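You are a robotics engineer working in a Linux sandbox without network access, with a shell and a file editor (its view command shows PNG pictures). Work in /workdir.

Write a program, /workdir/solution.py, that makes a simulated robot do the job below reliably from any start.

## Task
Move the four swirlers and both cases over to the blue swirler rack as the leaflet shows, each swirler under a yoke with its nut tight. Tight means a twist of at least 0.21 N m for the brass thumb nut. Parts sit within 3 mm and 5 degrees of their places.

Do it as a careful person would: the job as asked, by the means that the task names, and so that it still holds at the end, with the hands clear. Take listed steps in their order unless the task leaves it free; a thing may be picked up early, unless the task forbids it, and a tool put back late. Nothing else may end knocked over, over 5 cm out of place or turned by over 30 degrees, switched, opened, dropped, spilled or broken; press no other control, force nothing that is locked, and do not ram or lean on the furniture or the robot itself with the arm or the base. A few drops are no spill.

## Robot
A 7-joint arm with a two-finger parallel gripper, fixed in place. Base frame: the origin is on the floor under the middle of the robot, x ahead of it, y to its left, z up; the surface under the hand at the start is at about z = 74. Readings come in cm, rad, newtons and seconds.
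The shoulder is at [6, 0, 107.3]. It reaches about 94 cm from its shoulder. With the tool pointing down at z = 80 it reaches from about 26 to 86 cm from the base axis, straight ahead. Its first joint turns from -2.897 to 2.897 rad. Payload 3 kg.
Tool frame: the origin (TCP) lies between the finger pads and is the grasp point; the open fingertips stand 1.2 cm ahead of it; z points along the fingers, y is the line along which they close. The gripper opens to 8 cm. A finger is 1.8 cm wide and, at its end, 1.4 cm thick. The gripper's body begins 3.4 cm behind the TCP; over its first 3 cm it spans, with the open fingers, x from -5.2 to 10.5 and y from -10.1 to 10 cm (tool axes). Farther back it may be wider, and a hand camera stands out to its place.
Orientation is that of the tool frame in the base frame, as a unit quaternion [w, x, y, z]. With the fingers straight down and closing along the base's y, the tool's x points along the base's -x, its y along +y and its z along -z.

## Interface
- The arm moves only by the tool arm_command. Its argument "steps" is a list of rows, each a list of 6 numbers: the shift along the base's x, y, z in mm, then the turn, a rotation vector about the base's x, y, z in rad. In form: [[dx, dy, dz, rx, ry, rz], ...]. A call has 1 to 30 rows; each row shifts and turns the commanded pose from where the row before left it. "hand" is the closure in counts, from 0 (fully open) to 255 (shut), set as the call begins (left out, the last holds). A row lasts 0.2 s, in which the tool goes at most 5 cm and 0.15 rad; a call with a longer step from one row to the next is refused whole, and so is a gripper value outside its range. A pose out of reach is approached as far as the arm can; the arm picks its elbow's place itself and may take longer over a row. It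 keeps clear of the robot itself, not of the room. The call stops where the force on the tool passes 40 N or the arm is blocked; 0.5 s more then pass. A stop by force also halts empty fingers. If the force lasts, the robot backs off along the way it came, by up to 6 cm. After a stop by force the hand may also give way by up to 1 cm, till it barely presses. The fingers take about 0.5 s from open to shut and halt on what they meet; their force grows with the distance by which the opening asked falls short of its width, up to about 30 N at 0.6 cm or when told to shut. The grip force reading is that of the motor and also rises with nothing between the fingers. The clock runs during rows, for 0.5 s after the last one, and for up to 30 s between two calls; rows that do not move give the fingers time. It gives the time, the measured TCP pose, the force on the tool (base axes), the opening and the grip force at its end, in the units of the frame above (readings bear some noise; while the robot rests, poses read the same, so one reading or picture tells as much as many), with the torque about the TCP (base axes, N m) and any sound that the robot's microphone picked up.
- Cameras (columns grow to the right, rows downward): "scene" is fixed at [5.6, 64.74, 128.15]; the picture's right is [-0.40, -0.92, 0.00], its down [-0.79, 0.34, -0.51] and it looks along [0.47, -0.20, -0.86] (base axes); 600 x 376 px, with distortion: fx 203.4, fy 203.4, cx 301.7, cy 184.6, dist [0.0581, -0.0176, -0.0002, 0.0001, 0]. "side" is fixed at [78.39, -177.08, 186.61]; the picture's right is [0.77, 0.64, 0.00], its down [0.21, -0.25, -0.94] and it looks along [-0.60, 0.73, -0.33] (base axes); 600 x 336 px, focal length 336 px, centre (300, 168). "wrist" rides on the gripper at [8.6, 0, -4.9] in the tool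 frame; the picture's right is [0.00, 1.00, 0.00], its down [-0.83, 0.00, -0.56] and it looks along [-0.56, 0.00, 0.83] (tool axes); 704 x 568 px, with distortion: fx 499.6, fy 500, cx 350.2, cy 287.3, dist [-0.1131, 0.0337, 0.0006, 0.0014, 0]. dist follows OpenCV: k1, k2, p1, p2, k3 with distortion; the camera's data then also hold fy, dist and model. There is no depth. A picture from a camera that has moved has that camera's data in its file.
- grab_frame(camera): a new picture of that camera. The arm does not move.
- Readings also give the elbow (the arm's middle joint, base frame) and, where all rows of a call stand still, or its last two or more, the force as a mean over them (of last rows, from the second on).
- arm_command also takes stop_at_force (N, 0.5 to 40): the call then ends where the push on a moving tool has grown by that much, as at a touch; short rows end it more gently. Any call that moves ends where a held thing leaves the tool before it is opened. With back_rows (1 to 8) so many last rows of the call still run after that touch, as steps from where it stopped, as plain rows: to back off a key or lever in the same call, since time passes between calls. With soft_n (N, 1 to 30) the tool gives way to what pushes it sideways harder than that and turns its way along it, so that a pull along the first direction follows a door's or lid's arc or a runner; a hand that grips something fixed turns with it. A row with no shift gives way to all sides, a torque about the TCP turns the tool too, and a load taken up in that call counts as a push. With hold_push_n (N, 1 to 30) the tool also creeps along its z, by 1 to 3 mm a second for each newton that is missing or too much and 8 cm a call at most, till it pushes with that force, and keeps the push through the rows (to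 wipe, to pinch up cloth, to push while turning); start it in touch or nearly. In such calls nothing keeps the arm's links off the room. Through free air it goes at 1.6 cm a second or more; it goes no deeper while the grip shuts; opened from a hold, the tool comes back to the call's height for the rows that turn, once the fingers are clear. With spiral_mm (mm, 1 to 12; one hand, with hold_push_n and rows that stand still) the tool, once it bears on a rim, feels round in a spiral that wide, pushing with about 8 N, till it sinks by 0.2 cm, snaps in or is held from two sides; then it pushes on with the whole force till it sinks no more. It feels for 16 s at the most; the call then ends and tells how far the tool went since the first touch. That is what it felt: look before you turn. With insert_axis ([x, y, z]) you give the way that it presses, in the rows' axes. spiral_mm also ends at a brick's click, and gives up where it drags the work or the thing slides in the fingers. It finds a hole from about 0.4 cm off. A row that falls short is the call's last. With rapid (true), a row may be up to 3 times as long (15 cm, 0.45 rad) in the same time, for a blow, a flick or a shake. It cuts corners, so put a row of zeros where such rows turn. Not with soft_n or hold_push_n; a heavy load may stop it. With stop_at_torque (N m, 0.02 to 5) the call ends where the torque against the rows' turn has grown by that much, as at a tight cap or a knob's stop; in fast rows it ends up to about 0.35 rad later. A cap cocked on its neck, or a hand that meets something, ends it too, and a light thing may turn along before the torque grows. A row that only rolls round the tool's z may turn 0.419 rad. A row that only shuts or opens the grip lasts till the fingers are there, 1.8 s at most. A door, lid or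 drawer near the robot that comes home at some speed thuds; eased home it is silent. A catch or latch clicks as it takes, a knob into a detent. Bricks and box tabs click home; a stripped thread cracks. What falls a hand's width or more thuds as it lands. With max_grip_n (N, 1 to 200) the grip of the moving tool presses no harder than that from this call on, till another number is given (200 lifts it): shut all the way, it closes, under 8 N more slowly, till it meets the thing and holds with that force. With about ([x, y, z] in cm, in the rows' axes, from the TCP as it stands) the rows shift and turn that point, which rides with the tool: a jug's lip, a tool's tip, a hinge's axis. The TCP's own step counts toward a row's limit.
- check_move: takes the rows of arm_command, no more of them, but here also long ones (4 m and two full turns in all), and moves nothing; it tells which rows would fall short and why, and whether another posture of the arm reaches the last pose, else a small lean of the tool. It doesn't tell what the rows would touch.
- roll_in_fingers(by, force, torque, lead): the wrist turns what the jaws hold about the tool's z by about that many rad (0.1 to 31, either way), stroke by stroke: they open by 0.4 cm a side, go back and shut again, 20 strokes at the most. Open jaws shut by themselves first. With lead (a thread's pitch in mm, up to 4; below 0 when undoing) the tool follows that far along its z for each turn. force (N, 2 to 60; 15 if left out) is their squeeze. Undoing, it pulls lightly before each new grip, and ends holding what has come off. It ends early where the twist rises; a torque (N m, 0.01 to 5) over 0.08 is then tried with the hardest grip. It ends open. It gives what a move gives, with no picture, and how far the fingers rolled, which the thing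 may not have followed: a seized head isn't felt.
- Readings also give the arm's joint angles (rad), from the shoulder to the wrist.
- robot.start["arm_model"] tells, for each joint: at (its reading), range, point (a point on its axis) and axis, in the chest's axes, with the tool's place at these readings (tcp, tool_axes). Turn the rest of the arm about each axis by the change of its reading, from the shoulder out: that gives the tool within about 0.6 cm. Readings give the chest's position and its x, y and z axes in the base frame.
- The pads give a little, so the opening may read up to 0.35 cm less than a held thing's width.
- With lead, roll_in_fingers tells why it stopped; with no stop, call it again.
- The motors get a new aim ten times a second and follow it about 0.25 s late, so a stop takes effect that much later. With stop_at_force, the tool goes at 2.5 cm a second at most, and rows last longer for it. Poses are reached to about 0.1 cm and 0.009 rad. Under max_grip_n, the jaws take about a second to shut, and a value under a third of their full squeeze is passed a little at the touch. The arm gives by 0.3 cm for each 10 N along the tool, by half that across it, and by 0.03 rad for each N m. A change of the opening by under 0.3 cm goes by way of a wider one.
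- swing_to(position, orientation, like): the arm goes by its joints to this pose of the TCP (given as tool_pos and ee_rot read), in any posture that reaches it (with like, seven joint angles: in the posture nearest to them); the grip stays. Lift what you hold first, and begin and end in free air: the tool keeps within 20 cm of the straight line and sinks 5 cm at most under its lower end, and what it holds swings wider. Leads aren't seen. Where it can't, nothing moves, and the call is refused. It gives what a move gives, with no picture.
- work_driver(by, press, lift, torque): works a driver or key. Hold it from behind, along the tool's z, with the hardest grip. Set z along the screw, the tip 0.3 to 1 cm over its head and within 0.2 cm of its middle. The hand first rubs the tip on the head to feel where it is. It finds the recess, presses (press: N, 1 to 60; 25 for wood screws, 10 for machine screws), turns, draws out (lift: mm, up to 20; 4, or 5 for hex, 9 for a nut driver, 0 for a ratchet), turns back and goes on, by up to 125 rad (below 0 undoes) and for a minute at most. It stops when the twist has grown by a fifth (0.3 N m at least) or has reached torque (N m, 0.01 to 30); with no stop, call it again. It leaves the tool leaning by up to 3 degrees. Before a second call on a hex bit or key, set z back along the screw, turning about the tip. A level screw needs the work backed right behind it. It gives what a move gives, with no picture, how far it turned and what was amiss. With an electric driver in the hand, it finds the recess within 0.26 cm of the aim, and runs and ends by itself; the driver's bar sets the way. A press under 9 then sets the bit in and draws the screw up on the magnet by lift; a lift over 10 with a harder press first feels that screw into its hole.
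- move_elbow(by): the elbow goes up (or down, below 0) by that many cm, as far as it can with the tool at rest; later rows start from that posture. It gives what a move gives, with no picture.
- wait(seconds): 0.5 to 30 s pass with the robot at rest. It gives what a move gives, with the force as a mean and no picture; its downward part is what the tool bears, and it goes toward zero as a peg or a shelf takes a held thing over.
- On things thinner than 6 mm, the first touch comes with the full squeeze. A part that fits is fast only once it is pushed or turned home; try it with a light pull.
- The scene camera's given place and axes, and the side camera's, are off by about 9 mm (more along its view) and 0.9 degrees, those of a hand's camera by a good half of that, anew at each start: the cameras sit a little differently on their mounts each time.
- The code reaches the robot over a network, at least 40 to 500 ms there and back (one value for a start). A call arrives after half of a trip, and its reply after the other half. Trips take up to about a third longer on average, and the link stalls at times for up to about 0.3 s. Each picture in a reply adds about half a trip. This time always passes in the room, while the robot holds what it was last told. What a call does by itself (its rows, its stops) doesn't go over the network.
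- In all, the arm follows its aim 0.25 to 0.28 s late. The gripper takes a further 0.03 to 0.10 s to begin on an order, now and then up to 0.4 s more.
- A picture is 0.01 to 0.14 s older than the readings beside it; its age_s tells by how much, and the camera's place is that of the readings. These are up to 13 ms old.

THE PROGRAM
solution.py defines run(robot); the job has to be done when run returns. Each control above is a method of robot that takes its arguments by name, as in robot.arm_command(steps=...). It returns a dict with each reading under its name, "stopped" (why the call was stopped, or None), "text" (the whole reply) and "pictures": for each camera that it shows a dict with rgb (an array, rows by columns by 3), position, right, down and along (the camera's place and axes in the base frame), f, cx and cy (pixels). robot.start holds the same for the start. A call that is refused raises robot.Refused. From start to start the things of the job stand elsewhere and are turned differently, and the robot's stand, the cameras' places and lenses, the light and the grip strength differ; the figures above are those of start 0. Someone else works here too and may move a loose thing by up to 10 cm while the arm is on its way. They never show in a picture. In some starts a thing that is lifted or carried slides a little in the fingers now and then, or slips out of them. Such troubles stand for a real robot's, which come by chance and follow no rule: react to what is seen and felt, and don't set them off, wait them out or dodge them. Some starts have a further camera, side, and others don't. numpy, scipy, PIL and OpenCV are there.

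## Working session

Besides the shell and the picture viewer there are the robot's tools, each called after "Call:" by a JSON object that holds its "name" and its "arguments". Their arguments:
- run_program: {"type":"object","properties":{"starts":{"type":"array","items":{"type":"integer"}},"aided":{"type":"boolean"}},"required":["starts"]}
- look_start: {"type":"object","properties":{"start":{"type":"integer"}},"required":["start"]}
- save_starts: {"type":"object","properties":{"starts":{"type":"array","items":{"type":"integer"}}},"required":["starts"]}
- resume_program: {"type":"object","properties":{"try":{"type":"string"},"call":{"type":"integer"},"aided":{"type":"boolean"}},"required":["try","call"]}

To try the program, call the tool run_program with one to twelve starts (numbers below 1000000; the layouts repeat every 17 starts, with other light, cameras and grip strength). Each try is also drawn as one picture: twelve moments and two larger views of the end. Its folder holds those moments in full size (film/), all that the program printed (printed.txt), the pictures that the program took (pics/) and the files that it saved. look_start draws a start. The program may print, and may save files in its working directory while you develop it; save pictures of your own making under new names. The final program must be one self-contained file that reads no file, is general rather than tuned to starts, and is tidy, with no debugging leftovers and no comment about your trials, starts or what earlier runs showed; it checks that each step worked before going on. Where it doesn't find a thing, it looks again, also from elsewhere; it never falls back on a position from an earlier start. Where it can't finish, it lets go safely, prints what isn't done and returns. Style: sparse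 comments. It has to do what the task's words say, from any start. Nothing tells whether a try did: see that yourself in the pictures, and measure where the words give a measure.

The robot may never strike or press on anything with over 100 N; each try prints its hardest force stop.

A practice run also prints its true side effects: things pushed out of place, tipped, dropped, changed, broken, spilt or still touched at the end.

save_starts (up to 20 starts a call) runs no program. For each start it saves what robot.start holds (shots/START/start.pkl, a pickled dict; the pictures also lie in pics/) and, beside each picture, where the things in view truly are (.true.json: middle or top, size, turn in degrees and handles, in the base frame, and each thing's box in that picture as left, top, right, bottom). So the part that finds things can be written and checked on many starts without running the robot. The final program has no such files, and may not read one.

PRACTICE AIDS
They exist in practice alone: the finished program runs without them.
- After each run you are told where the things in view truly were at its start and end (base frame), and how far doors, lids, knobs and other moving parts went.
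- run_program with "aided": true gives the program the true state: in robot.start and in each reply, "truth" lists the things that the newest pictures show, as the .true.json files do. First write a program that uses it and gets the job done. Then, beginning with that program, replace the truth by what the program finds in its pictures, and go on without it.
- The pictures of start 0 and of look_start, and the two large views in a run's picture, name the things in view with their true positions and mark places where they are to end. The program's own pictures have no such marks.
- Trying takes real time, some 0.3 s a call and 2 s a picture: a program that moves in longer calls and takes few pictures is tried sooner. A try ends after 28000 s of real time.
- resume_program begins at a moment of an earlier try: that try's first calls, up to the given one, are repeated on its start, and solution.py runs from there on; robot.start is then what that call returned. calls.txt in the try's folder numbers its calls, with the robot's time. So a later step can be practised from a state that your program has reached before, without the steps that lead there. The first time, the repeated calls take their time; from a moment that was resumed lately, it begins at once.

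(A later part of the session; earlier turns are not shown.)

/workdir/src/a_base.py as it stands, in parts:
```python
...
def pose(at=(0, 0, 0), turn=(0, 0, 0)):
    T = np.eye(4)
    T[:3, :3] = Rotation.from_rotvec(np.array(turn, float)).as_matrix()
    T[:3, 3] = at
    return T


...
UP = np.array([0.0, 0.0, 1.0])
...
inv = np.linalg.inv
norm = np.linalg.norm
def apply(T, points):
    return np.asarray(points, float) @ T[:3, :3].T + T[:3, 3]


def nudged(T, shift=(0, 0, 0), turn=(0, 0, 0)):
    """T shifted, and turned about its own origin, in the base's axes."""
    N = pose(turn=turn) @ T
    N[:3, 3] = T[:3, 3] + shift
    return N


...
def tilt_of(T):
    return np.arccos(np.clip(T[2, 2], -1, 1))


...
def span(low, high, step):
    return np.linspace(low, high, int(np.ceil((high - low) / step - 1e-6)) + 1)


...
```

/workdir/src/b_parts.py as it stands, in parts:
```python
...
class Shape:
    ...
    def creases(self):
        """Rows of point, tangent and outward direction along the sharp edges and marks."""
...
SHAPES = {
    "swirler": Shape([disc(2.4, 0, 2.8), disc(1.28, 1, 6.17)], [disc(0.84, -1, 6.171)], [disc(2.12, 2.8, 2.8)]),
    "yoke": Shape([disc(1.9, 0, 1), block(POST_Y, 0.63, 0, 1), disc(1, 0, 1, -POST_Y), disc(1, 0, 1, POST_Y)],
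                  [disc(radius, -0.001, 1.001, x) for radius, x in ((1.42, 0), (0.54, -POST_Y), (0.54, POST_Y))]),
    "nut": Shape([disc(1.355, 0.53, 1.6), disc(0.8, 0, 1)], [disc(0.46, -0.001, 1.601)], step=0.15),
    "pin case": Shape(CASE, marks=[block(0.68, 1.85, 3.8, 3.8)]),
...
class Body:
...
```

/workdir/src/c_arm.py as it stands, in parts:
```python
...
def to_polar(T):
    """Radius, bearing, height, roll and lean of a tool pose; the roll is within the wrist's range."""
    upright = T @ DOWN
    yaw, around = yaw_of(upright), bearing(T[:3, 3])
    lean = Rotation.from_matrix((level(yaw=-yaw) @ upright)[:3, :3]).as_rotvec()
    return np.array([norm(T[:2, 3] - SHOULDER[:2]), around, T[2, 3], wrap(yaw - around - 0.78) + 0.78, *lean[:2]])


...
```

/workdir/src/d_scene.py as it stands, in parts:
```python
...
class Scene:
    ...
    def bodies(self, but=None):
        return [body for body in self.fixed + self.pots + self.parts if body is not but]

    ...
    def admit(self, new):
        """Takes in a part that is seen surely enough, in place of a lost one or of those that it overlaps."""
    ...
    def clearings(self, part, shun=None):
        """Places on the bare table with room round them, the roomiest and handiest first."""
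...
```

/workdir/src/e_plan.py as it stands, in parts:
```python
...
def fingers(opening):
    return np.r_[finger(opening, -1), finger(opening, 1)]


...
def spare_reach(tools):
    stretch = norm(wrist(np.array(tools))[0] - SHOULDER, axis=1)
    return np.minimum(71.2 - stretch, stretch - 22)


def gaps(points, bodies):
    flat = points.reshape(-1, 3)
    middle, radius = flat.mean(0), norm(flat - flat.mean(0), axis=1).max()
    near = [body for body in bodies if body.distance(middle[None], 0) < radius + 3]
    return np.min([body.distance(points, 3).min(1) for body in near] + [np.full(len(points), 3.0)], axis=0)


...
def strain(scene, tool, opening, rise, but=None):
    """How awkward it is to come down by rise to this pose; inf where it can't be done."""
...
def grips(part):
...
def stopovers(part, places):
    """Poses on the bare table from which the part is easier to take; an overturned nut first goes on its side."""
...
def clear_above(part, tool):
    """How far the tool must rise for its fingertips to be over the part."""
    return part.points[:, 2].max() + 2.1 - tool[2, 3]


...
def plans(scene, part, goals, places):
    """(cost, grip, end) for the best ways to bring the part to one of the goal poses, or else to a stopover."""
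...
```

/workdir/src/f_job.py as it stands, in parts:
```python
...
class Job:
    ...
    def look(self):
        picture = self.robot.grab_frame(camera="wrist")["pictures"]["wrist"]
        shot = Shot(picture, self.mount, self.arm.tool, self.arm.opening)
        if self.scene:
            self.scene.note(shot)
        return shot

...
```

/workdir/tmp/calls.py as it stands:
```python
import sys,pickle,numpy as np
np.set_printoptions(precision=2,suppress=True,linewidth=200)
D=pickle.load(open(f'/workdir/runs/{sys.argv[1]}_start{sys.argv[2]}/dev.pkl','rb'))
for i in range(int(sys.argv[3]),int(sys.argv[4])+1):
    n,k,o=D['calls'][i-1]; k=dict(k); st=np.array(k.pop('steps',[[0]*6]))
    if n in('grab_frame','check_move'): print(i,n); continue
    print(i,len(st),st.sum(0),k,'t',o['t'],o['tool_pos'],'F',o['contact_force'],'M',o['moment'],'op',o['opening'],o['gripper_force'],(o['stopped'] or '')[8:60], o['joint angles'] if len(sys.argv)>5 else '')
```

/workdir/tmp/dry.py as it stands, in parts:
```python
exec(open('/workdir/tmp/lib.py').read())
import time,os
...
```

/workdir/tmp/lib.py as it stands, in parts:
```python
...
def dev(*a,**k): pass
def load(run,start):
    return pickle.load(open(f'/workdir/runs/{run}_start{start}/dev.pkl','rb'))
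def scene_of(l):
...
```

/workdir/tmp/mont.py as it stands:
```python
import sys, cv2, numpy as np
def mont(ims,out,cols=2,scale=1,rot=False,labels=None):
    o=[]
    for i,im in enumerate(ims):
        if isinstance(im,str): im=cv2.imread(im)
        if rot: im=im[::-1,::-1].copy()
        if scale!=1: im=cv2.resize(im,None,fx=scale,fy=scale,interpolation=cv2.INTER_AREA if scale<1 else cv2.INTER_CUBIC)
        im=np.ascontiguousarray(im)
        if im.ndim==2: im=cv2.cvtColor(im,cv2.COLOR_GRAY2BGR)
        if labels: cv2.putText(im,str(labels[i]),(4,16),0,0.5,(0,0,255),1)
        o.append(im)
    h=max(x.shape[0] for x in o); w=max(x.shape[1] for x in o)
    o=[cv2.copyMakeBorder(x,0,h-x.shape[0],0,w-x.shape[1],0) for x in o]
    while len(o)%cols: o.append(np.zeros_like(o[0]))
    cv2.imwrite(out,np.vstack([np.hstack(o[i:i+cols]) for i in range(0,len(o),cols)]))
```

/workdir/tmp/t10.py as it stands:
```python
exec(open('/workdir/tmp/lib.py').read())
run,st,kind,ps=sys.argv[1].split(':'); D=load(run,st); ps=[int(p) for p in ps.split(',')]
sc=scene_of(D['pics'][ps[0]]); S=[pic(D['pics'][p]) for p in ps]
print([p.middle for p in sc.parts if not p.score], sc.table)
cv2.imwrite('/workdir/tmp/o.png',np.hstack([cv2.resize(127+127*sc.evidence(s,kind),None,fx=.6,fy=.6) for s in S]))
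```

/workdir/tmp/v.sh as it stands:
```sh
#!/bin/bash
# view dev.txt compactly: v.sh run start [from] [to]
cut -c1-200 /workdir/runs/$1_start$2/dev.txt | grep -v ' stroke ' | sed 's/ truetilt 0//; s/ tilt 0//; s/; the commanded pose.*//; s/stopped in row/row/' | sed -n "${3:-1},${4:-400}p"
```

View /workdir/tmp/o.png

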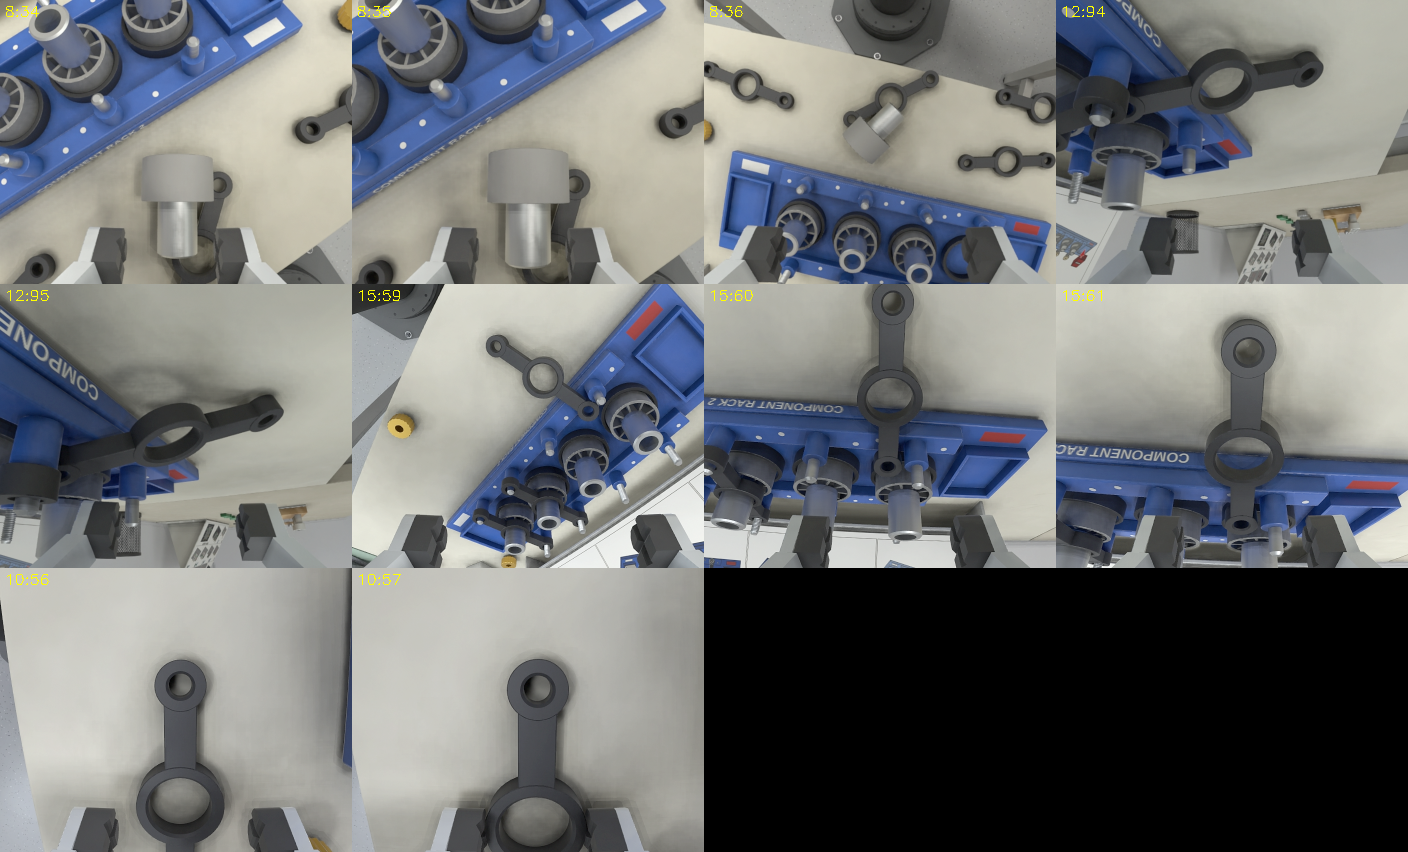

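```bash
cd /workdir; python3 tmp/calls.py 017 15 174 187 | grep -v grab | cut -c1-190;  python3 tmp/calls.py 017 12 316 337 j| grep -v 'grab\|check' | cut -c1-260; python3 - <<'E'
exec(open('/workdir/tmp/lib.py').read())
for st,ps in ((15,range(56,65)),(12,range(84,101)),(8,range(33,40))):
    D=load('017',st)
    print(st,[(p,list((D['pics'][p]['tool']-D['pics'][p]['state']['aim'])[:3,3].round(1))) for p in ps if norm((D['pics'][p]['tool']-D['pics'][p]['state']['aim'])[:3,3])>0.2].__repr__().replace('np.float64',''))
E
```

```text
174 1 [0. 0. 0. 0. 0. 0.] {'hand': 102} t 301.4 [42.33, 13.35, 84.68] F [0.6, 0.2, -0.4] M [0.03, 0.01, 0.0] op 4.81 0.1  
175 3 [ 0.  0. 30.  0.  0.  0.] {} t 302.7 [42.33, 13.32, 87.7] F [0.3, -0.2, -0.5] M [-0.01, 0.01, 0.01] op 4.81 0.0  
176 1 [0. 0. 0. 0. 0. 0.] {'hand': 255} t 304.1 [42.33, 13.32, 87.7] F [0.2, -0.5, 0.2] M [0.03, 0.02, 0.0] op 0.02 18.8  
177 10 [45.01 14.66 54.65  0.05  0.46  0.91] {'hand': 0} t 307.0 [46.76, 14.84, 93.18] F [-0.4, 0.4, 0.6] M [-0.01, -0.02, 0.01] op 7.99 0.2  
179 12 [-39.1  -64.4   -0.87   0.39  -0.25   1.3 ] {'hand': 0} t 310.6 [42.91, 8.37, 93.01] F [-0.5, -0.3, 0.5] M [0.02, 0.01, 0.01] op 7.99 0.0  
181 21 [-32.19  88.77   0.     0.     0.    -2.6 ] {'hand': 0} t 316.0 [39.71, 17.19, 93.04] F [-0.6, -0.5, 0.5] M [0.02, -0.02, 0.0] op 7.99 0.1  
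183 check_move
184 10 [  5.9    5.39 -83.62  -0.14  -0.25   1.03] {'hand': 92} t 322.7 [40.31, 17.81, 84.8] F [0.9, 0.9, 0.6] M [-0.01, 0.01, -0.01] op 5.1 0.1  
186 3 [  0.21   0.18 -40.     0.     0.     0.  ] {'hand': 92} t 324.7 [40.3, 17.75, 80.78] F [0.0, -0.2, -0.1] M [0.01, -0.04, 0.01] op 5.1 0.0  
317 20 [60.69 -6.91 52.06 -0.05 -0.16  2.41] {'hand': 92} t 512.0 [23.61, 41.09, 84.7] F [0.6, -1.1, 0.1] M [-0.01, -0.01, -0.01] op 5.1 0.0  [-0.742, -0.464, 1.894, 2.58, 1.658, 0.803, -2.171]
319 3 [  0.2   -0.16 -40.     0.     0.     0.01] {'hand': 92} t 513.8 [23.69, 41.04, 80.66] F [0.0, -1.0, -0.6] M [-0.01, 0.01, -0.01] op 5.1 0.0  [-0.876, -0.6, 2.042, 2.541, 1.796, 0.881, -2.264]
321 12 [ -0.16   0.65 -35.31   0.     0.     0.01] {'stop_at_force': 6} t 516.4 [23.63, 41.17, 79.35] F [0.4, 0.0, 3.0] M [0.04, -0.1, 0.02] op 5.1 0.1 in row 7: the force on the tool changed by as much a [-0.902, -0.644, 2.082, 2.527, 1.843, 0.899, -2.286]
322 1 [0. 0. 0. 0. 0. 0.] {'hand': 92} t 517.3 [23.62, 41.16, 79.37] F [0.8, 0.0, 2.4] M [0.05, -0.08, -0.04] op 5.1 0.7  [-0.902, -0.642, 2.082, 2.527, 1.841, 0.899, -2.286]
323 3 [ 0.06 -0.26 14.12  0.    0.   -0.  ] {} t 518.6 [23.69, 41.21, 80.77] F [-0.3, 0.4, 0.5] M [-0.02, 0.01, 0.02] op 5.08 0.1  [-0.869, -0.604, 2.039, 2.538, 1.794, 0.883, -2.257]
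324 21 [ 19.69  44.44 141.78  -0.18  -0.14  -2.58] {'hand': 0} t 522.5 [24.86, 43.89, 89.63] F [0.1, 0.7, -0.2] M [0.0, 0.03, 0.0] op 7.98 0.1  [-1.066, -0.586, 2.412, 2.004, 2.85, -0.569, -1.836]
326 12 [ 20.03 -72.63  -0.87   0.45   0.11   1.3 ] {'hand': 0} t 525.9 [26.93, 36.7, 89.59] F [0.7, 0.8, 0.2] M [-0.02, -0.01, 0.0] op 7.98 0.0  [-0.469, -0.227, 1.368, 2.745, 1.836, 0.904, -2.224]
328 12 [-68.33 -39.05  -9.4    0.14   0.03  -1.3 ] {'hand': 0} t 528.4 [23.19, 34.48, 89.11] F [-1.0, -0.5, 0.4] M [-0.01, 0.0, -0.01] op 7.98 0.2  [-0.042, -0.593, 1.445, 2.911, 2.857, 0.653, -1.972]
334 19 [ 27.71  66.11 -92.04  -0.17  -0.34   2.27] {'hand': 92} t 538.0 [26.05, 40.1, 80.18] F [-0.5, -3.8, 2.1] M [0.05, -0.14, -0.41] op 5.11 0.1 in row 19: the force on the tool passed its limit at [-1.042, -0.853, 1.998, 2.276, 1.286, 1.36, -2.925]
336 19 [-23.83   9.36  45.36  -0.18   0.01  -2.39] {'hand': 92} t 543.3 [23.71, 40.99, 84.66] F [-0.4, 0.9, 0.5] M [0.02, 0.02, 0.01] op 5.11 0.0  [-0.496, -0.651, 1.939, 2.581, 1.539, 0.389, -0.496]
15 [(62, [(0.1), (-0.1), (0.4)]), (63, [(0.1), (-0.0), (0.5)]), (64, [(-0.1), (0.0), (0.4)])]
12 [(84, [(-3.3), (0.7), (-4.9)]), (85, [(-1.7), (-2.0), (-1.1)]), (86, [(-1.7), (-2.0), (-1.0)]), (88, [(-0.3), (-0.6), (-1.3)]), (89, [(-0.3), (-0.6), (-1.3)]), (91, [(0.0), (-0.2), (-0.7)]), (92, [(0.0), (-0.2), (-0.5)]), (96, [(-0.9), (-1.7), (-5.3)]), (97, [(-0.8), (-1.6), (-5.3)]), (98, [(2.3), (0.1), (-4.8)])]
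8 []
```

```bash
cd /workdir; python3 - <<'E'
exec(open('/workdir/tmp/lib.py').read())
import re,collections
def head(t): return ' '.join(l for l in t.splitlines() if not re.match(r"(t|tool_pos|ee_rot|contact_force|moment|opening|gripper_force|joint angles|elbow|chest \w+|joints allow.*):",l))[:420]
D=load('017',15)
for c in (183,188): print(c,head(D['calls'][c-1][2]['text']),D['calls'][c-1][2].get('joint angles'))
D=load('017',12)
for c in (261,262,324,328,333,334): print(c,head(D['calls'][c-1][2]['text']),D['calls'][c-1][2].get('joint angles'))
C=collections.Counter()
for f in glob.glob('/workdir/runs/01[57]_*/dev.pkl'):
    D=pickle.load(open(f,'rb'))
    for n,k,o in D['calls']:
        if n!='grab_frame': C[n,bool(o.get('stopped')),re.sub(r'[-\d.]+','N',head(o['text']))[:150]]+=1
for k,v in C.most_common(30): print(v,k)
print(pickle.load(open('/workdir/shots/0/start.pkl','rb'))['arm_model'])
E
```

```text
183 every row is in reach None
188 out of reach, approached as far as the arm can: row 6 (row 6: joint 3, 7 at its end (1 is at the shoulder); short by 0.5 cm and 0.017 rad) [-2.553, -0.284, 2.866, 2.599, -1.805, 0.019, 2.051]
261 would fall short: row 4, 5, 6, 7, 8 (row 4: joint 5, 6 at its end (1 is at the shoulder); short by 1.0 cm and 0.052 rad; another posture of the arm reaches the last pose) None
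262 would fall short: row 3, 4, 5, 6, 7, 8 (row 3: joint 5, 6 at its end (1 is at the shoulder); short by 2.9 cm and 0.122 rad; another posture of the arm reaches the last pose) None
324 out of reach, approached as far as the arm can: row 13 (row 13: joint 5, 6 at its end (1 is at the shoulder); short by 0.4 cm and 0.052 rad) [-1.066, -0.586, 2.412, 2.004, 2.85, -0.569, -1.836]
328 out of reach, approached as far as the arm can: row 7 (row 7: the arm would meet the robot's body; short by 0.6 cm and 0.105 rad) [-0.042, -0.593, 1.445, 2.911, 2.857, 0.653, -1.972]
333 every row is in reach None
334 stops so far: 1, the hardest at 40 N stopped in row 19: the force on the tool passed its limit at 40 N (the readings are from after the stop); the commanded pose is now the measured one [-1.042, -0.853, 1.998, 2.276, 1.286, 1.36, -2.925]
3953 ('arm_command', False, '')
600 ('arm_command', False, 'mean force: [N, N, N]')
314 ('check_move', False, 'every row is in reach')
179 ('arm_command', True, "stopped in row N: the force on the tool changed by as much as was asked; the commanded pose now lies on the row's line, as far along as the tool got")
104 ('arm_command', False, 'stops so far: N, the hardest at N N')
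48 ('arm_command', True, 'stopped in row N: the torque grew by the amount asked; the commanded pose is now the measured one')
37 ('arm_command', True, 'mean force: [N, N, N] the tool went since the first touch: [N, N, N] stopped in row N: it sank and bears again, or is held from two sides; the command')
24 ('arm_command', False, 'mean force: [N, N, N] stops so far: N, the hardest at N N')
11 ('arm_command', True, "stops so far: N, the hardest at N N stopped in row N: the force on the tool changed by as much as was asked; the commanded pose now lies on the row's ")
8 ('arm_command', True, 'stopped in row N: the held thing left the tool; the commanded pose is now the measured one')
6 ('arm_command', False, 'out of reach, approached as far as the arm can: row N (row N: joint N, N at its end (N is at the shoulder); short by N cm and N rad)')
6 ('check_move', False, 'would fall short: row N, N, N, N, N, N (row N: joint N, N at its end (N is at the shoulder); short by N cm and N rad; another posture of the arm reach')
6 ('check_move', False, 'would fall short: row N, N, N, N, N, N, N (row N: joint N, N at its end (N is at the shoulder); short by N cm and N rad; another posture of the arm re')
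6 ('check_move', False, 'would fall short: row N (row N: joint N, N at its end (N is at the shoulder); short by N cm and N rad; another posture of the arm reaches the last pos')
5 ('check_move', False, 'would fall short: row N, N, N, N, N (row N: joint N, N at its end (N is at the shoulder); short by N cm and N rad; another posture of the arm reaches ')
4 ('check_move', False, "would fall short: row N, N (row N: the arm would meet the robot's body; short by N cm and N rad; another posture of the arm reaches the last pose)")
4 ('arm_command', False, 'mean force: [N, N, N] the tool went since the first touch: [N, N, N]')
3 ('arm_command', True, 'mean force: [N, N, N] the tool went since the first touch: [N, N, N] stops so far: N, the hardest at N N stopped in row N: it sank and bears again, or')
2 ('check_move', False, 'would fall short: row N, N, N, N (row N: joint N, N at its end (N is at the shoulder); short by N cm and N rad; another posture of the arm reaches the')
2 ('check_move', False, 'would fall short: row N, N, N, N (row N: joint N at its end (N is at the shoulder); short by N cm and N rad; another posture of the arm reaches the la')
2 ('arm_command', False, 'mean force: [N, N, N] out of reach, approached as far as the arm can: row N, N, N, N, N, N (row N: joint N at its end (N is at the shoulder); short by')
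2 ('check_move', False, "would fall short: row N (row N: the arm can't take that pose from this posture; short by N cm and N rad; another posture of the arm reaches the last p")
1 ('arm_command', False, 'out of reach, approached as far as the arm can: row N (row N: joint N, N, N at its end (N is at the shoulder); short by N cm and N rad)')
1 ('check_move', False, 'would fall short: row N, N, N, N, N, N, N, N (row N: joint N, N at its end (N is at the shoulder); short by N cm and N rad; another posture of the arm')
1 ('check_move', False, "would fall short: row N, N, N (row N: the arm would meet the robot's body; short by N cm and N rad; another posture of the arm reaches the last pose)")
1 ('check_move', False, 'would fall short: row N, N, N (row N: joint N, N at its end (N is at the shoulder); short by N cm and N rad; another posture of the arm reaches the la')
1 ('arm_command', False, "out of reach, approached as far as the arm can: row N (row N: the arm would meet the robot's body; short by N cm and N rad)")
1 ('check_move', False, 'would fall short: row N, N, N, N, N, N, N, N (row N: joint N at its end (N is at the shoulder); short by N cm and N rad; another posture of the arm re')
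1 ('arm_command', True, 'stops so far: N, the hardest at N N stopped in row N: the force on the tool passed its limit at N N (the readings are from after the stop); the comman')
1 ('arm_command', False, 'mean force: [N, N, N] the tool went since the first touch: [N, N, N] stops so far: N, the hardest at N N')
{'at': [0.12619, -0.4311, 0.00576, 2.63981, 0.00297, 0.93288, 0.12968], 'range': [[-2.86234, 2.86234], [-1.72788, 1.72788], [-2.86234, 2.86234], [0.10472, 3.03687], [-2.86234, 2.86234], [-0.57596, 3.12414], [-3.64774, 2.07694]], 'point': [[6.0, 0.0, 0.0], [6.0, 0.0, 0.0], [-7.1, -1.66, 28.71], [0.33, -0.67, 32.16], [35.79, 3.97, 15.92], [35.79, 3.97, 15.92], [44.52, 5.11, 5.22]], 'axis': [[0.0, 0.0, 1.0], [-0.1259, 0.992, 0.0], [-0.4145, -0.0526, 0.9085], [-0.131, 0.9914, -0.0024], [0.7966, 0.1038, -0.5955], [-0.1293, 0.9916, 0.0], [0.0, 0.0, -1.0]], 'slides': [False, False, False, False, False, False, False], 'tcp': [44.52, 5.11, -4.78], 'tool_axes': [[-1.0, 0.0, 0.0], [0.0, 1.0, 0.0], [0.0, 0.0, -1.0]]}
```

```bash
cd /workdir; python3 - <<'E'
exec(open('/workdir/tmp/lib.py').read())
for f in sorted(glob.glob('/workdir/runs/01[57]_*/dev.pkl')):
    D=pickle.load(open(f,'rb'))
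    J=np.array([o['joint angles'] for n,k,o in D['calls'] if n=='arm_command'])
    E=np.array([o['elbow'] for n,k,o in D['calls'] if n=='arm_command'])
    print(f.split('/')[-2],'j3',np.array([c[np.argmax(abs(c))] for c in np.array_split(J[:,2],14)]).round(1),'j5max',abs(J[:,4]).max().round(1),'elbow zmin',E[:,2].min(),[i+1 for i,(n,k,o) in enumerate(D['calls']) if n=='arm_command' and 'out of reach' in o['text']])
D=load('017',15)
for i,(n,k,o) in enumerate(D['calls'][:190]):
    if n=='arm_command' and (i<26 or i>168):
        w,x,y,z=o['ee_rot']; print(i+1,to_polar(pose(o['tool_pos'],Rotation.from_quat([x,y,z,w]).as_rotvec())).round(1),np.round(o['joint angles'],1),np.round(o['elbow']))
E
```

```text
015_start0 j3 [0.6 0.6 0.4 0.5 0.7 2.5 2.5 2.5 1.9 2.1 2.1 2.  1.9 1.9] j5max 1.4 elbow zmin 114.17 []
015_start1 j3 [-0.6 -0.7 -1.3 -0.8 -0.2 -0.2 -0.3 -0.2 -0.5 -0.3 -0.3 -0.2 -0.2 -0.3] j5max 0.6 elbow zmin 114.19 []
015_start11 j3 [ 0.3  0.3  0.5  0.2 -0.2 -0.2 -0.2 -0.2  0.1  0.1 -0.4 -0.3 -0.3 -0.4] j5max 1.4 elbow zmin 112.08 []
015_start2 j3 [ 0.5  0.5 -0.7 -0.7 -0.3 -0.3 -0.2  0.2  0.2  0.2  0.3  0.3  0.3  0.4] j5max 0.6 elbow zmin 109.93 []
015_start3 j3 [-0.6 -0.6 -0.6  0.2 -0.2 -0.2 -0.2  0.1  0.2  0.2  0.2  0.2  0.3  0.4] j5max 0.5 elbow zmin 110.6 []
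015_start4 j3 [ 0.3 -0.9  1.  -0.9  0.3  0.3  0.4  0.4  0.4  0.4  0.4  0.4  0.4  0.6] j5max 0.8 elbow zmin 104.17 [185, 186, 187, 188]
015_start6 j3 [0.4 0.5 0.4 0.3 0.2 0.4 0.4 0.2 0.4 0.4 0.3 0.3 0.3 0.6] j5max 0.6 elbow zmin 110.18 []
015_start7 j3 [0.2 0.2 0.4 0.2 0.2 0.2 0.3 0.3 0.3 0.3 0.3 0.3 0.3 0.3] j5max 0.7 elbow zmin 106.94 []
017_start10 j3 [ 0.5  0.3  0.4  0.5  0.4  0.6 -0.6 -0.7 -0.9 -1.2 -1.4 -1.  -0.3 -0.3] j5max 2.9 elbow zmin 123.4 []
017_start12 j3 [-0.4  0.3  0.2  0.4  0.5  2.2  2.9  2.7  2.2  2.   1.6  1.7  2.   2.1] j5max 2.9 elbow zmin 106.02 [255, 257, 270, 286, 302, 324, 328]
017_start13 j3 [-0.7 -0.6 -1.  -1.2 -1.6 -0.9 -1.  -0.9 -0.3 -0.9  0.4  0.3  0.3  0.2] j5max 2.5 elbow zmin 104.53 []
017_start14 j3 [-0.4  0.4  0.3  0.6  1.2  0.7  0.9  0.8  2.2  2.8  1.7  2.1  1.7  1.8] j5max 2.2 elbow zmin 111.9 []
017_start15 j3 [ 0.4  0.2  0.3 -0.4  2.5  2.9  2.6  2.3  2.4  2.2  2.   2.1  2.2  2.4] j5max 1.9 elbow zmin 112.75 [188]
017_start5 j3 [-0.4 -0.2  0.2  0.4  0.4  0.6  0.3  0.3  2.1  2.5  2.2  2.1  2.2  2.5] j5max 2.6 elbow zmin 112.14 []
017_start8 j3 [0.3 0.6 0.6 0.5 1.1 0.7 0.8 1.4 0.7 1.2 0.7 1.5 0.8 0.7] j5max 2.1 elbow zmin 108.03 []
017_start9 j3 [0.5 0.4 0.7 0.5 0.5 0.7 2.1 2.4 2.4 2.4 2.4 2.6 2.6 2.6] j5max 2.6 elbow zmin 108.11 []
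1 [ 37.8   0.2 101.9  -0.    0.   -0. ] [ 0.1 -0.5  0.1  2.7  0.1  0.9 -0.1] [ -1.   1. 139.]
3 [39.3  0.1 89.1 -0.1  0.  -0.2] [-0.1 -0.1  0.2  2.9 -0.   0.1  0.1] [ 10.   1. 140.]
5 [42.9  0.1 91.   0.7  0.  -0. ] [ 0.1 -0.1  0.   2.6  0.   0.6 -0.7] [ 12.   1. 139.]
7 [49.6  0.3 92.2  0.2 -0.   0.5] [ 0.2  0.3  0.1  2.  -0.1  1.3 -0.1] [ 22.   4. 135.]
9 [48.4  0.2 92.5 -0.5 -0.   0.4] [0.1 0.2 0.  2.1 0.2 1.2 0.3] [ 22.   1. 136.]
11 [46.1  0.3 91.1 -1.1  0.   0.1] [0.2 0.  0.1 2.5 0.1 0.7 1. ] [ 15.   3. 138.]
13 [42.4  0.4 89.2 -0.4 -0.  -0.2] [ 0.3 -0.1  0.1  2.8 -0.4  0.2  0.8] [ 12.   3. 139.]
15 [ 65.    0.8 103.   -0.8  -0.    0. ] [ 0.5  0.4  0.3  1.7 -0.1  1.1  0.8] [ 21.  11. 134.]
17 [ 55.2   0.9 102.9  -0.9  -0.    0.3] [0.5 0.2 0.4 1.9 0.2 1.2 0.8] [ 16.   8. 137.]
19 [ 35.1   0.3 102.9  -0.3  -0.    0.3] [ 0.2 -0.4  0.1  2.5  0.1  1.3  0.2] [  2.  -0. 140.]
21 [ 39.7  -0.5 103.1   0.5   0.    0.3] [-0.1 -0.3 -0.3  2.4 -0.2  1.3 -0.3] [  5.  -3. 140.]
23 [ 52.3  -0.5 103.1   0.5   0.    0. ] [-0.1 -0.  -0.4  2.2 -0.   1.  -0.4] [ 12.  -3. 139.]
26 [53.9  0.8 86.2 -0.   0.   0. ] [ 0.6  0.3  0.2  2.3 -0.1  0.6  0.1] [ 20.  11. 135.]
170 [34.9  0.6 75.4 -0.2 -0.  -0. ] [-1.6 -0.5  2.5  2.7  1.3  0.3 -0.8] [ 12.  21. 132.]
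171 [34.9  0.6 75.4 -0.2 -0.  -0. ] [-1.6 -0.5  2.5  2.7  1.3  0.3 -0.8] [ 11.  20. 132.]
173 [38.8  0.4 84.7 -0.9 -0.   0. ] [-1.3 -0.3  1.8  2.7  0.8  0.5  0.3] [ 10.  14. 136.]
174 [38.7  0.4 84.7 -0.9 -0.   0. ] [-1.3 -0.3  1.8  2.7  0.8  0.5  0.3] [ 10.  14. 136.]
175 [38.7  0.4 87.7 -0.9 -0.   0. ] [-1.  -0.4  1.5  2.7  0.7  0.6  0.4] [  7.  14. 137.]
176 [38.7  0.4 87.7 -0.9 -0.   0. ] [-1.  -0.4  1.5  2.7  0.7  0.6  0.4] [  7.  14. 137.]
177 [43.4  0.3 93.2 -0.   0.   0.5] [-1.7 -0.4  2.   2.2  0.3  1.3 -0.3] [ 15.  14. 135.]
179 [37.8  0.2 93.   1.4 -0.   0. ] [-1.8  0.7  1.9  2.7 -0.9  0.9 -0.8] [ 10. -19. 134.]
181 [37.8  0.5 93.  -1.4  0.   0. ] [-2.   0.3  2.4  2.8 -0.3  0.7  1.7] [  9.  -6. 139.]
184 [38.7  0.5 84.8 -0.4 -0.  -0.3] [-2.  -0.1  2.3  2.8 -1.2  0.   1.4] [ 15.   4. 139.]
186 [38.6  0.5 80.8 -0.4 -0.  -0.3] [-2.2 -0.3  2.5  2.6 -1.8 -0.1  2.1] [ 19.  10. 136.]
188 [38.8  0.5 79.4 -0.4 -0.  -0.3] [-2.6 -0.3  2.9  2.6 -1.8  0.   2.1] [ 21.   7. 136.]
189 [38.8  0.5 79.5 -0.4 -0.  -0.3] [-2.6 -0.3  2.9  2.6 -1.8  0.   2.1] [ 21.   7. 136.]
190 [38.8  0.5 79.5 -0.4 -0.  -0.3] [-2.6 -0.3  2.9  2.6 -1.8  0.   2.1] [ 21.   7. 136.]
```

```bash
cd /workdir; cat tmp/t8.py | head -20; cat > tmp/t11.py <<'E'
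exec(open('/workdir/tmp/lib.py').read())
for a in sys.argv[1:]:
    run,st,p,kind=a.split(':'); D=load(run,st); p=int(p)
    sc=scene_of(D['pics'][p]); T=[e for e in D['events'] if e[1]==p and e[0]=='locate'][-1][3]
    part=Body(SHAPES[kind],T,kind,0.9); sc.admit(part)
    G=grips(part); print(a,len(G),'grips', np.degrees(tilt_of(T)))
    ok=[]
    for g in G:
        tool=part.T@g.tool; s=strain(sc,tool,g.opening,clear_above(part,tool))
        if s<np.inf: ok.append((g,s))
    print(len(ok),'clear; tool z in part',sorted({round(np.degrees(np.arccos(-g.tool[2,2])),-1) for g,_ in ok}))
    P=plans(sc,part,[],sc.clearings(part)); print([round(p[0],2) for p in P])
    ends=next(stopovers(part,sc.clearings(part)))
    print('lowest tip',max(((apply(e@inv(g.held),fingers(3.6))[:,2].min()-sc.z).round(2)) for g,_ in ok[::3] for e in ends if (e@inv(g.held))[2,2]<-0.55) if ok else None)
E
python3 tmp/t11.py 017:9:98:nut 017:15:115:nut 017:5:81:nut 017:12:84:yoke
```

```text
exec(open('/workdir/tmp/lib.py').read())
def who(sc,T,op,but=None):
    H=apply(T,HAND); out=[]
    for n,b in zip(['rack','leaflet','back','ped']+['pot']*len(sc.pots)+[p.kind for p in sc.parts],sc.bodies()):
        if b is but: continue
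        d=b.distance(H,3); f=b.distance(apply(T,np.r_[finger(op,-1),finger(op,1)]),3).min(); l=b.distance(wrist(T[None])[1][0],9).min()-6 if n in('leaflet','back') else 9
        if min(d.min(),f,l)<1.3: out.append(f'{n}: hand {d.min():.2f} at {HAND[d.argmin()].round(1)} fing {f:.2f} link {l:.2f}')
    return out
if __name__=='__main__':
  for k in (3,5):
    sc=true_scene(layout_logs()[k]); part=max(sc.loose('nut'),key=lambda p:apply(inv(sc.rack.T),p.middle)[1]-0.3*apply(inv(sc.rack.T),p.middle)[0])
    print(apply(inv(sc.rack.T),part.middle),apply(inv(sc.rack.T),sc.leaflet.T[:3,3]))
    c,g,end=plans(sc,part,sc.rack.T@level(-10.2,POST_Y,THREAD_Z),3)[0]; tool=part.T@g.tool
    above=nudged(tool,clear_above(part,tool)*UP); print(who(sc,above,2.7,part))
    held=apply(g.held,part.shape.creases[::2,0])
    for sh in ((0,-4,0),(5,-4,0),(5,0,0),(0,-20,0),(0,-20,7),(5,-20,7)):
        L,tools=path(above,nudged(above,np.array(sh)@sc.frame[:3,:3].T)); print(sh,np.min(room(sc,tools,2.7,held,part),axis=0).round(1))
  sc=true_scene(layout_logs()[11]); part=max(sc.loose('nut'),key=lambda p:apply(inv(sc.rack.T),p.middle)[1]); print(apply(inv(sc.rack.T),part.middle),apply(inv(sc.rack.T),sc.leaflet.T[:3,3]))
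  for c,t in presses(sc,part)[:5]: print(c,to_polar(t),who(sc,t,8,part),way_out(sc,part,t))
017:9:98:nut 646 grips 178.43284071136938
319 clear; tool z in part [np.float64(140.0), np.float64(150.0), np.float64(160.0), np.float64(170.0), np.float64(180.0)]
[]
lowest tip 0.03
017:15:115:nut 190 grips 89.42771170063543
40 clear; tool z in part [np.float64(70.0), np.float64(80.0), np.float64(90.0)]
[]Traceback (most recent call last):
  File "/workdir/tmp/t11.py", line 14, in <module>
    print('lowest tip',max(((apply(e@inv(g.held),fingers(3.6))[:,2].min()-sc.z).round(2)) for g,_ in ok[::3] for e in ends if (e@inv(g.held))[2,2]<-0.55) if ok else None)
                       ~~~^^^^^^^^^^^^^^^^^^^^^^^^^^^^^^^^^^^^^^^^^^^^^^^^^^^^^^^^^^^^^^^^^^^^^^^^^^^^^^^^^^^^^^^^^^^^^^^^^^^^^^^^^^^^^^^^^^^^^^^^^^^^^^^
ValueError: max() iterable argument is empty
```

```bash
cd /workdir; tmp/v.sh 017 10 1 3000 | grep -A12 'c165 p54 locate'; cat > tmp/t12.py <<'E'
__name__='x'
exec(open('/workdir/tmp/t8.py').read())
D=load('017',10); l=D['pics'][57]; sc=scene_of(l); part=sc.held
T=[e for e in D['events'] if e[1]==57 and e[0]=='gauge'][-1][3]; held=inv(l['tool'])@T; aim=l['state']['aim']
load_=apply(held,part.shape.creases[::2,0])
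lifts = [nudged(aim, rise * UP) for rise in span(1.3, 5.3, 1)]
print(gaps(np.array([apply(T, load_) for T in lifts]), sc.bodies(part)), spare_reach(lifts), to_polar(aim))
E
python3 tmp/t12.py; python3 tmp/t10.py 017:8:swirler:36,37,38;  python3 tmp/calls.py 015 4 181 190 j | cut -c1-250
```

```text
258s c165 p54 locate 3 0.80 [0.80 0.80 0.79 0.79 0.33 0.26 0.24] | yoke [3.58 -5.34 4.56] tilt 42 err [0.07 -0.00 0.09] truetilt 42 dyaw -1.9
258s c166 p54 plan 0.81 [36.57 0.27 75.68 -1.11 -0.00 0.40] 3.80 | yoke [21.82 -13.76 0.50]
268s c168 p55 spot 0.87 0.04 | yoke [21.80 -13.75 0.50] err [0.04 0.07 0.02] dyaw 0.1
270s c170 p56 spot 0.90 0.05 | yoke [21.84 -13.77 0.50] err [0.05 0.03 0.02] dyaw 0.2
273s c172 p56 closed 3.74 20.90 [-0.60 -0.10 -0.70]
273s c173 p57 gauge 0.90 0.13 | yoke [21.81 -13.71 0.57] err [0.07 -0.01 0.09] dyaw 0.0
273s c173 p57 TROUBLE there is no clear way for the arm
290s c180 p57 plan 0.72 [39.70 0.79 79.26 0.03 0.08 -0.70] 3.80 | yoke [3.58 -5.34 4.56] tilt 42
296s c182 p58 spot 0.92 0.04 | yoke [3.56 -5.33 4.56] tilt 42 err [0.04 0.02 0.09] truetilt 42 dyaw -1.9
298s c184 p59 spot 0.93 0.05 | yoke [3.58 -5.29 4.56] tilt 42 err [0.08 0.03 0.09] truetilt 42 dyaw -1.9
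304s c186 p59 closed 3.71 21.00 [-0.40 0.60 -0.30]
304s c187 p60 gauge 0.84 0.07 | yoke [3.60 -5.30 4.55] tilt 43 err [0.09 0.01 0.08] truetilt 42 dyaw -0.9
310s c189 p61 gauge 0.90 0.10 | yoke [3.51 -0.03 9.26] err [0.08 -0.02 0.08] truetilt 1 dyaw -0.1
[3. 3. 3. 3. 3.] [11.549 11.292 11.063 10.862 10.69 ] [36.574  0.273 75.685 -1.107 -0.     0.4  ]
[array([29.083, 37.238, 76.404])] [152.812 148.982 132.557]
181 grab_frame
182 5 [-1.17 -1.58 11.74  0.27 -0.27 -0.02] {} t 328.4 [27.77, 48.87, 85.58] F [0.0, -0.1, -0.3] M [-0.01, 0.0, -0.02] op 1.89 24.2  [1.84, 0.536, -0.49, 2.564, 0.449, -0.567, 0.267]
183 grab_frame
184 6 [ 0.2  -0.02 -6.2   0.01  0.01 -0.02] {} t 331.1 [27.74, 48.75, 84.92] F [0.0, -0.2, 0.0] M [-0.02, 0.04, -0.04] op 1.89 23.8  [1.918, 0.586, -0.581, 2.571, 0.358, -0.578, 0.415]
185 26 [ -0.02   0.11 -38.54   0.     0.     0.  ] {'stop_at_force': 5} t 334.6 [27.64, 48.85, 83.15] F [-0.1, -0.4, -0.8] M [0.0, 0.04, -0.02] op 1.89 24.3  [2.096, 0.738, -0.81, 2.566, 0.061, -0.567, 0.805]
186 6 [0. 0. 0. 0. 0. 0.] {'hold_push_n': 6, 'insert_axis': [0, 0, -1]} t 335.8 [27.61, 48.85, 82.74] F [0.5, 0.2, -0.1] M [0.0, 0.0, 0.02] op 1.89 24.1  [2.087, 0.75, -0.801, 2.562, 0.063, -0.574, 0.81]
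187 6 [0. 0. 0. 0. 0. 0.] {'hold_push_n': 6, 'insert_axis': [0, 0, -1], 'spiral_mm': 3} t 348.5 [27.61, 48.85, 82.75] F [-0.5, 0.2, 0.0] M [-0.01, -0.01, -0.01] op 1.89 24.0  [2.087, 0.75, -0.801, 2.562, 0.063, -0.574, 0.81]
188 6 [0. 0. 0. 0. 0. 0.] {'hold_push_n': 6, 'insert_axis': [0, 0, -1], 'spiral_mm': 4} t 361.1 [27.6, 48.85, 82.68] F [0.7, -0.2, -1.2] M [0.0, -0.02, 0.03] op 1.89 24.0  [2.087, 0.752, -0.799, 2.56, 0.063, -0.576, 0.81]
189 7 [ 0.1  -0.03 27.76  0.    0.    0.  ] {} t 363.2 [27.64, 48.83, 85.31] F [1.2, 0.1, 0.2] M [-0.02, 0.0, 0.0] op 1.89 24.1  [2.155, 0.682, -0.887, 2.592, 0.024, -0.527, 0.808]
190 8 [-180.93    6.26  -57.86   -0.34    0.14    0.77] {} t 365.5 [9.48, 49.47, 79.6] F [-0.4, 0.5, 0.2] M [-0.06, -0.02, 0.0] op 1.89 24.4  [1.763, 0.476, -0.394, 2.536, -0.686, -0.319, 0.644][ WARN:0@0.402] global loadsave.cpp:1063 imwrite_ Unsupported depth image for selected encoder is fallbacked to CV_8U.
```

View /workdir/tmp/o.png

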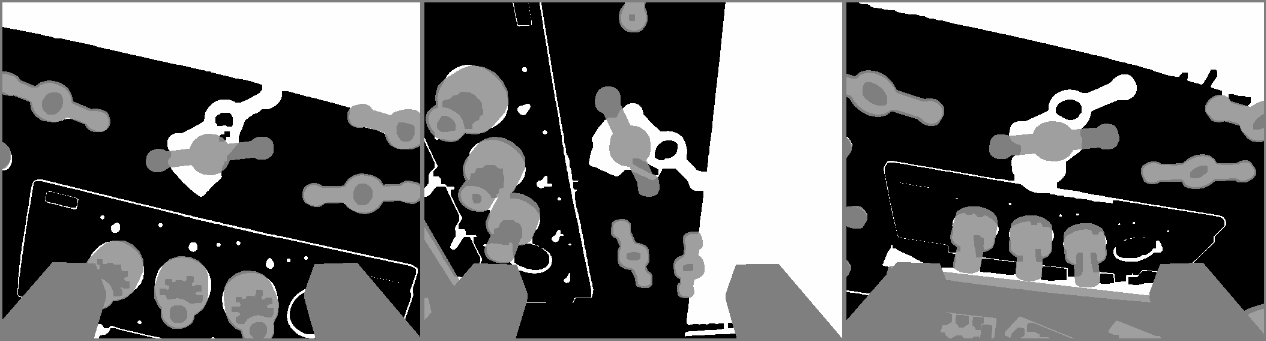

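```bash
cd /workdir; tmp/v.sh 017 13 1 3000 | grep -A22 'c183 p61 locate' | grep -v 'spot\|closed\|gauge'; tmp/v.sh 017 12 1 3000 | grep -A300 'c341 p100' | grep -E 'DROP|locate|TROUBLE|draw |NOTE|plan ([1-9]|inf)' | grep -v 'sank and\|slipped' | sed 's/ \[0\.[0-9]* 0\.[0-9]* 0\.[0-9]* 0\.[0-9 .]*\]//' | cut -c1-150 | head -8;  tmp/v.sh 017 9 1 3000 | grep -A12 'c360 p114'; python3 tmp/calls.py 017 9 365 369 j | cut -c1-250
```

```text
280s c183 p61 locate 3 0.74 [0.74 0.73 0.73 0.73 0.42 0.28 0.25] | yoke [9.75 -5.15 4.50] tilt 47 err [0.02 0.05 0.02] truetilt 47 dyaw 7.7
280s c184 p61 plan 0.85 [44.35 -0.28 75.68 -1.42 -0.00 0.40] 3.80 | yoke [22.09 -16.14 0.50]
294s c191 p64 TROUBLE there is no clear way for the arm
308s c197 p64 plan 0.72 [46.42 -0.33 75.61 -0.01 0.00 0.40] 3.80 | yoke [25.03 -15.01 0.44]
316s c204 p67 TROUBLE there is no clear way for the arm
326s c210 p67 plan 0.74 [46.51 -0.33 75.60 -0.01 0.00 0.40] 3.80 | yoke [25.05 -14.92 0.44]
336s c217 p70 TROUBLE there is no clear way for the arm
347s c223 p70 plan 0.75 [46.48 -0.33 75.68 -0.01 0.00 0.40] 3.80 | yoke [25.03 -14.94 0.53]
640s c379 p111 DROP nut [3.40 -2.54 11.13]
653s c388 p114 locate 3 0.43 | nut [3.52 -2.85 7.24] tilt 175 err [-0.02 -0.14 0.66] truetilt 40
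659s c390 p115 locate 4 0.42 | nut [3.53 -2.86 7.22] tilt 176 err [-0.01 -0.13 0.63] truetilt 40
666s c392 p116 locate 5 0.39 | nut [3.58 -2.81 7.14] tilt 166 err [0.06 -0.14 0.56] truetilt 40
674s c394 p117 locate 6 0.38 | nut [3.53 -3.02 6.45] tilt 33 err [-0.13 -0.25 -0.13] truetilt 40
683s c396 p118 locate 7 0.33 | nut [3.46 -3.02 6.47] tilt 37 err [-0.17 -0.24 -0.12] truetilt 40
730s c422 p131 locate 3 0.91 | nut [3.52 -2.65 6.59] tilt 40 err [0.10 0.03 0.00] truetilt 40
814s c469 p144 DROP nut [-10.20 -5.65 10.65]
732s c360 p114 draw 0.01 [41.93 0.94 76.84 0.11 -0.00 -0.00] [-3.70 -1.53 0.00]
757s c362 p115 spot 0.93 0.06 | nut [3.11 -15.32 0.80] tilt 178 err [-0.01 -0.04 0.02] truetilt 180
760s c364 p116 spot 0.92 0.14 | nut [3.07 -15.30 0.80] tilt 178 err [-0.03 0.01 0.02] truetilt 180
764s c365 p116 pressed [-0.05 -0.06 -0.00] [-0.30 -1.00 0.10]
769s c367 p116 drawn [0.60 -0.60 0.30] None
771s c369 p117 spot 0.00 0.00 | nut [1.55 -19.00 0.80] tilt 178 err [-2.33 -0.82 0.02] truetilt 180
784s c375 p120 locate 3 0.88 [0.88 0.88 0.87 0.87 0.80 0.68 0.48] | nut [2.66 -16.78 0.82] tilt 178 err [0.07 -0.03 0.04] truetilt 180
784s c375 p120 plan inf None None | nut [2.66 -16.78 0.82] tilt 178
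784s c376 p120 draw 0.01 [40.58 0.95 76.87 0.09 -0.00 -0.00] [-1.85 -0.77 0.00]
818s c378 p121 spot 0.90 0.14 | nut [2.66 -16.76 0.82] tilt 178 err [0.07 -0.03 0.04] truetilt 180
820s c380 p122 spot 0.93 0.07 | nut [2.60 -16.75 0.82] tilt 178 err [0.04 0.01 0.04] truetilt 180
824s c381 p122 pressed [-0.07 -0.07 -0.02] [0.10 0.10 -0.20]
828s c383 p122 drawn [3.50 0.80 6.20] None
365 15 [  1.2    3.25 -14.     0.     0.     0.07] {'stop_at_force': 3} t 763.7 [30.89, 34.17, 76.84] F [-0.3, -1.0, 0.1] M [0.0, 0.01, 0.02] op 8.01 0.1 in row 12: the force on the tool changed by as much  [-1.452, -0.466, 2.566, 2.543, 0.904, 0.314
366 6 [0. 0. 0. 0. 0. 0.] {'hold_push_n': 6, 'insert_axis': [0, 0, -1]} t 765.8 [30.9, 34.17, 76.78] F [-0.2, -0.9, 5.5] M [0.08, 0.21, 0.03] op 8.0 0.0  [-1.461, -0.466, 2.571, 2.539, 0.913, 0.318, -0.85]
367 14 [-36.96 -15.31   0.     0.     0.     0.  ] {'hold_push_n': 5, 'insert_axis': [0, 0, -1]} t 769.4 [27.25, 32.63, 76.68] F [0.6, -0.6, 0.3] M [-0.01, 0.03, 0.04] op 8.01 0.0  [-1.407, -0.415, 2.602, 2.632, 0.972, 0.255, -0.845]
368 4 [ 0.  0. 13.  0.  0.  0.] {} t 771.0 [27.21, 32.64, 78.0] F [0.4, 0.7, -0.7] M [0.01, 0.02, 0.02] op 8.01 0.0  [-1.292, -0.389, 2.484, 2.649, 0.941, 0.293, -0.812]
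369 grab_frame
```

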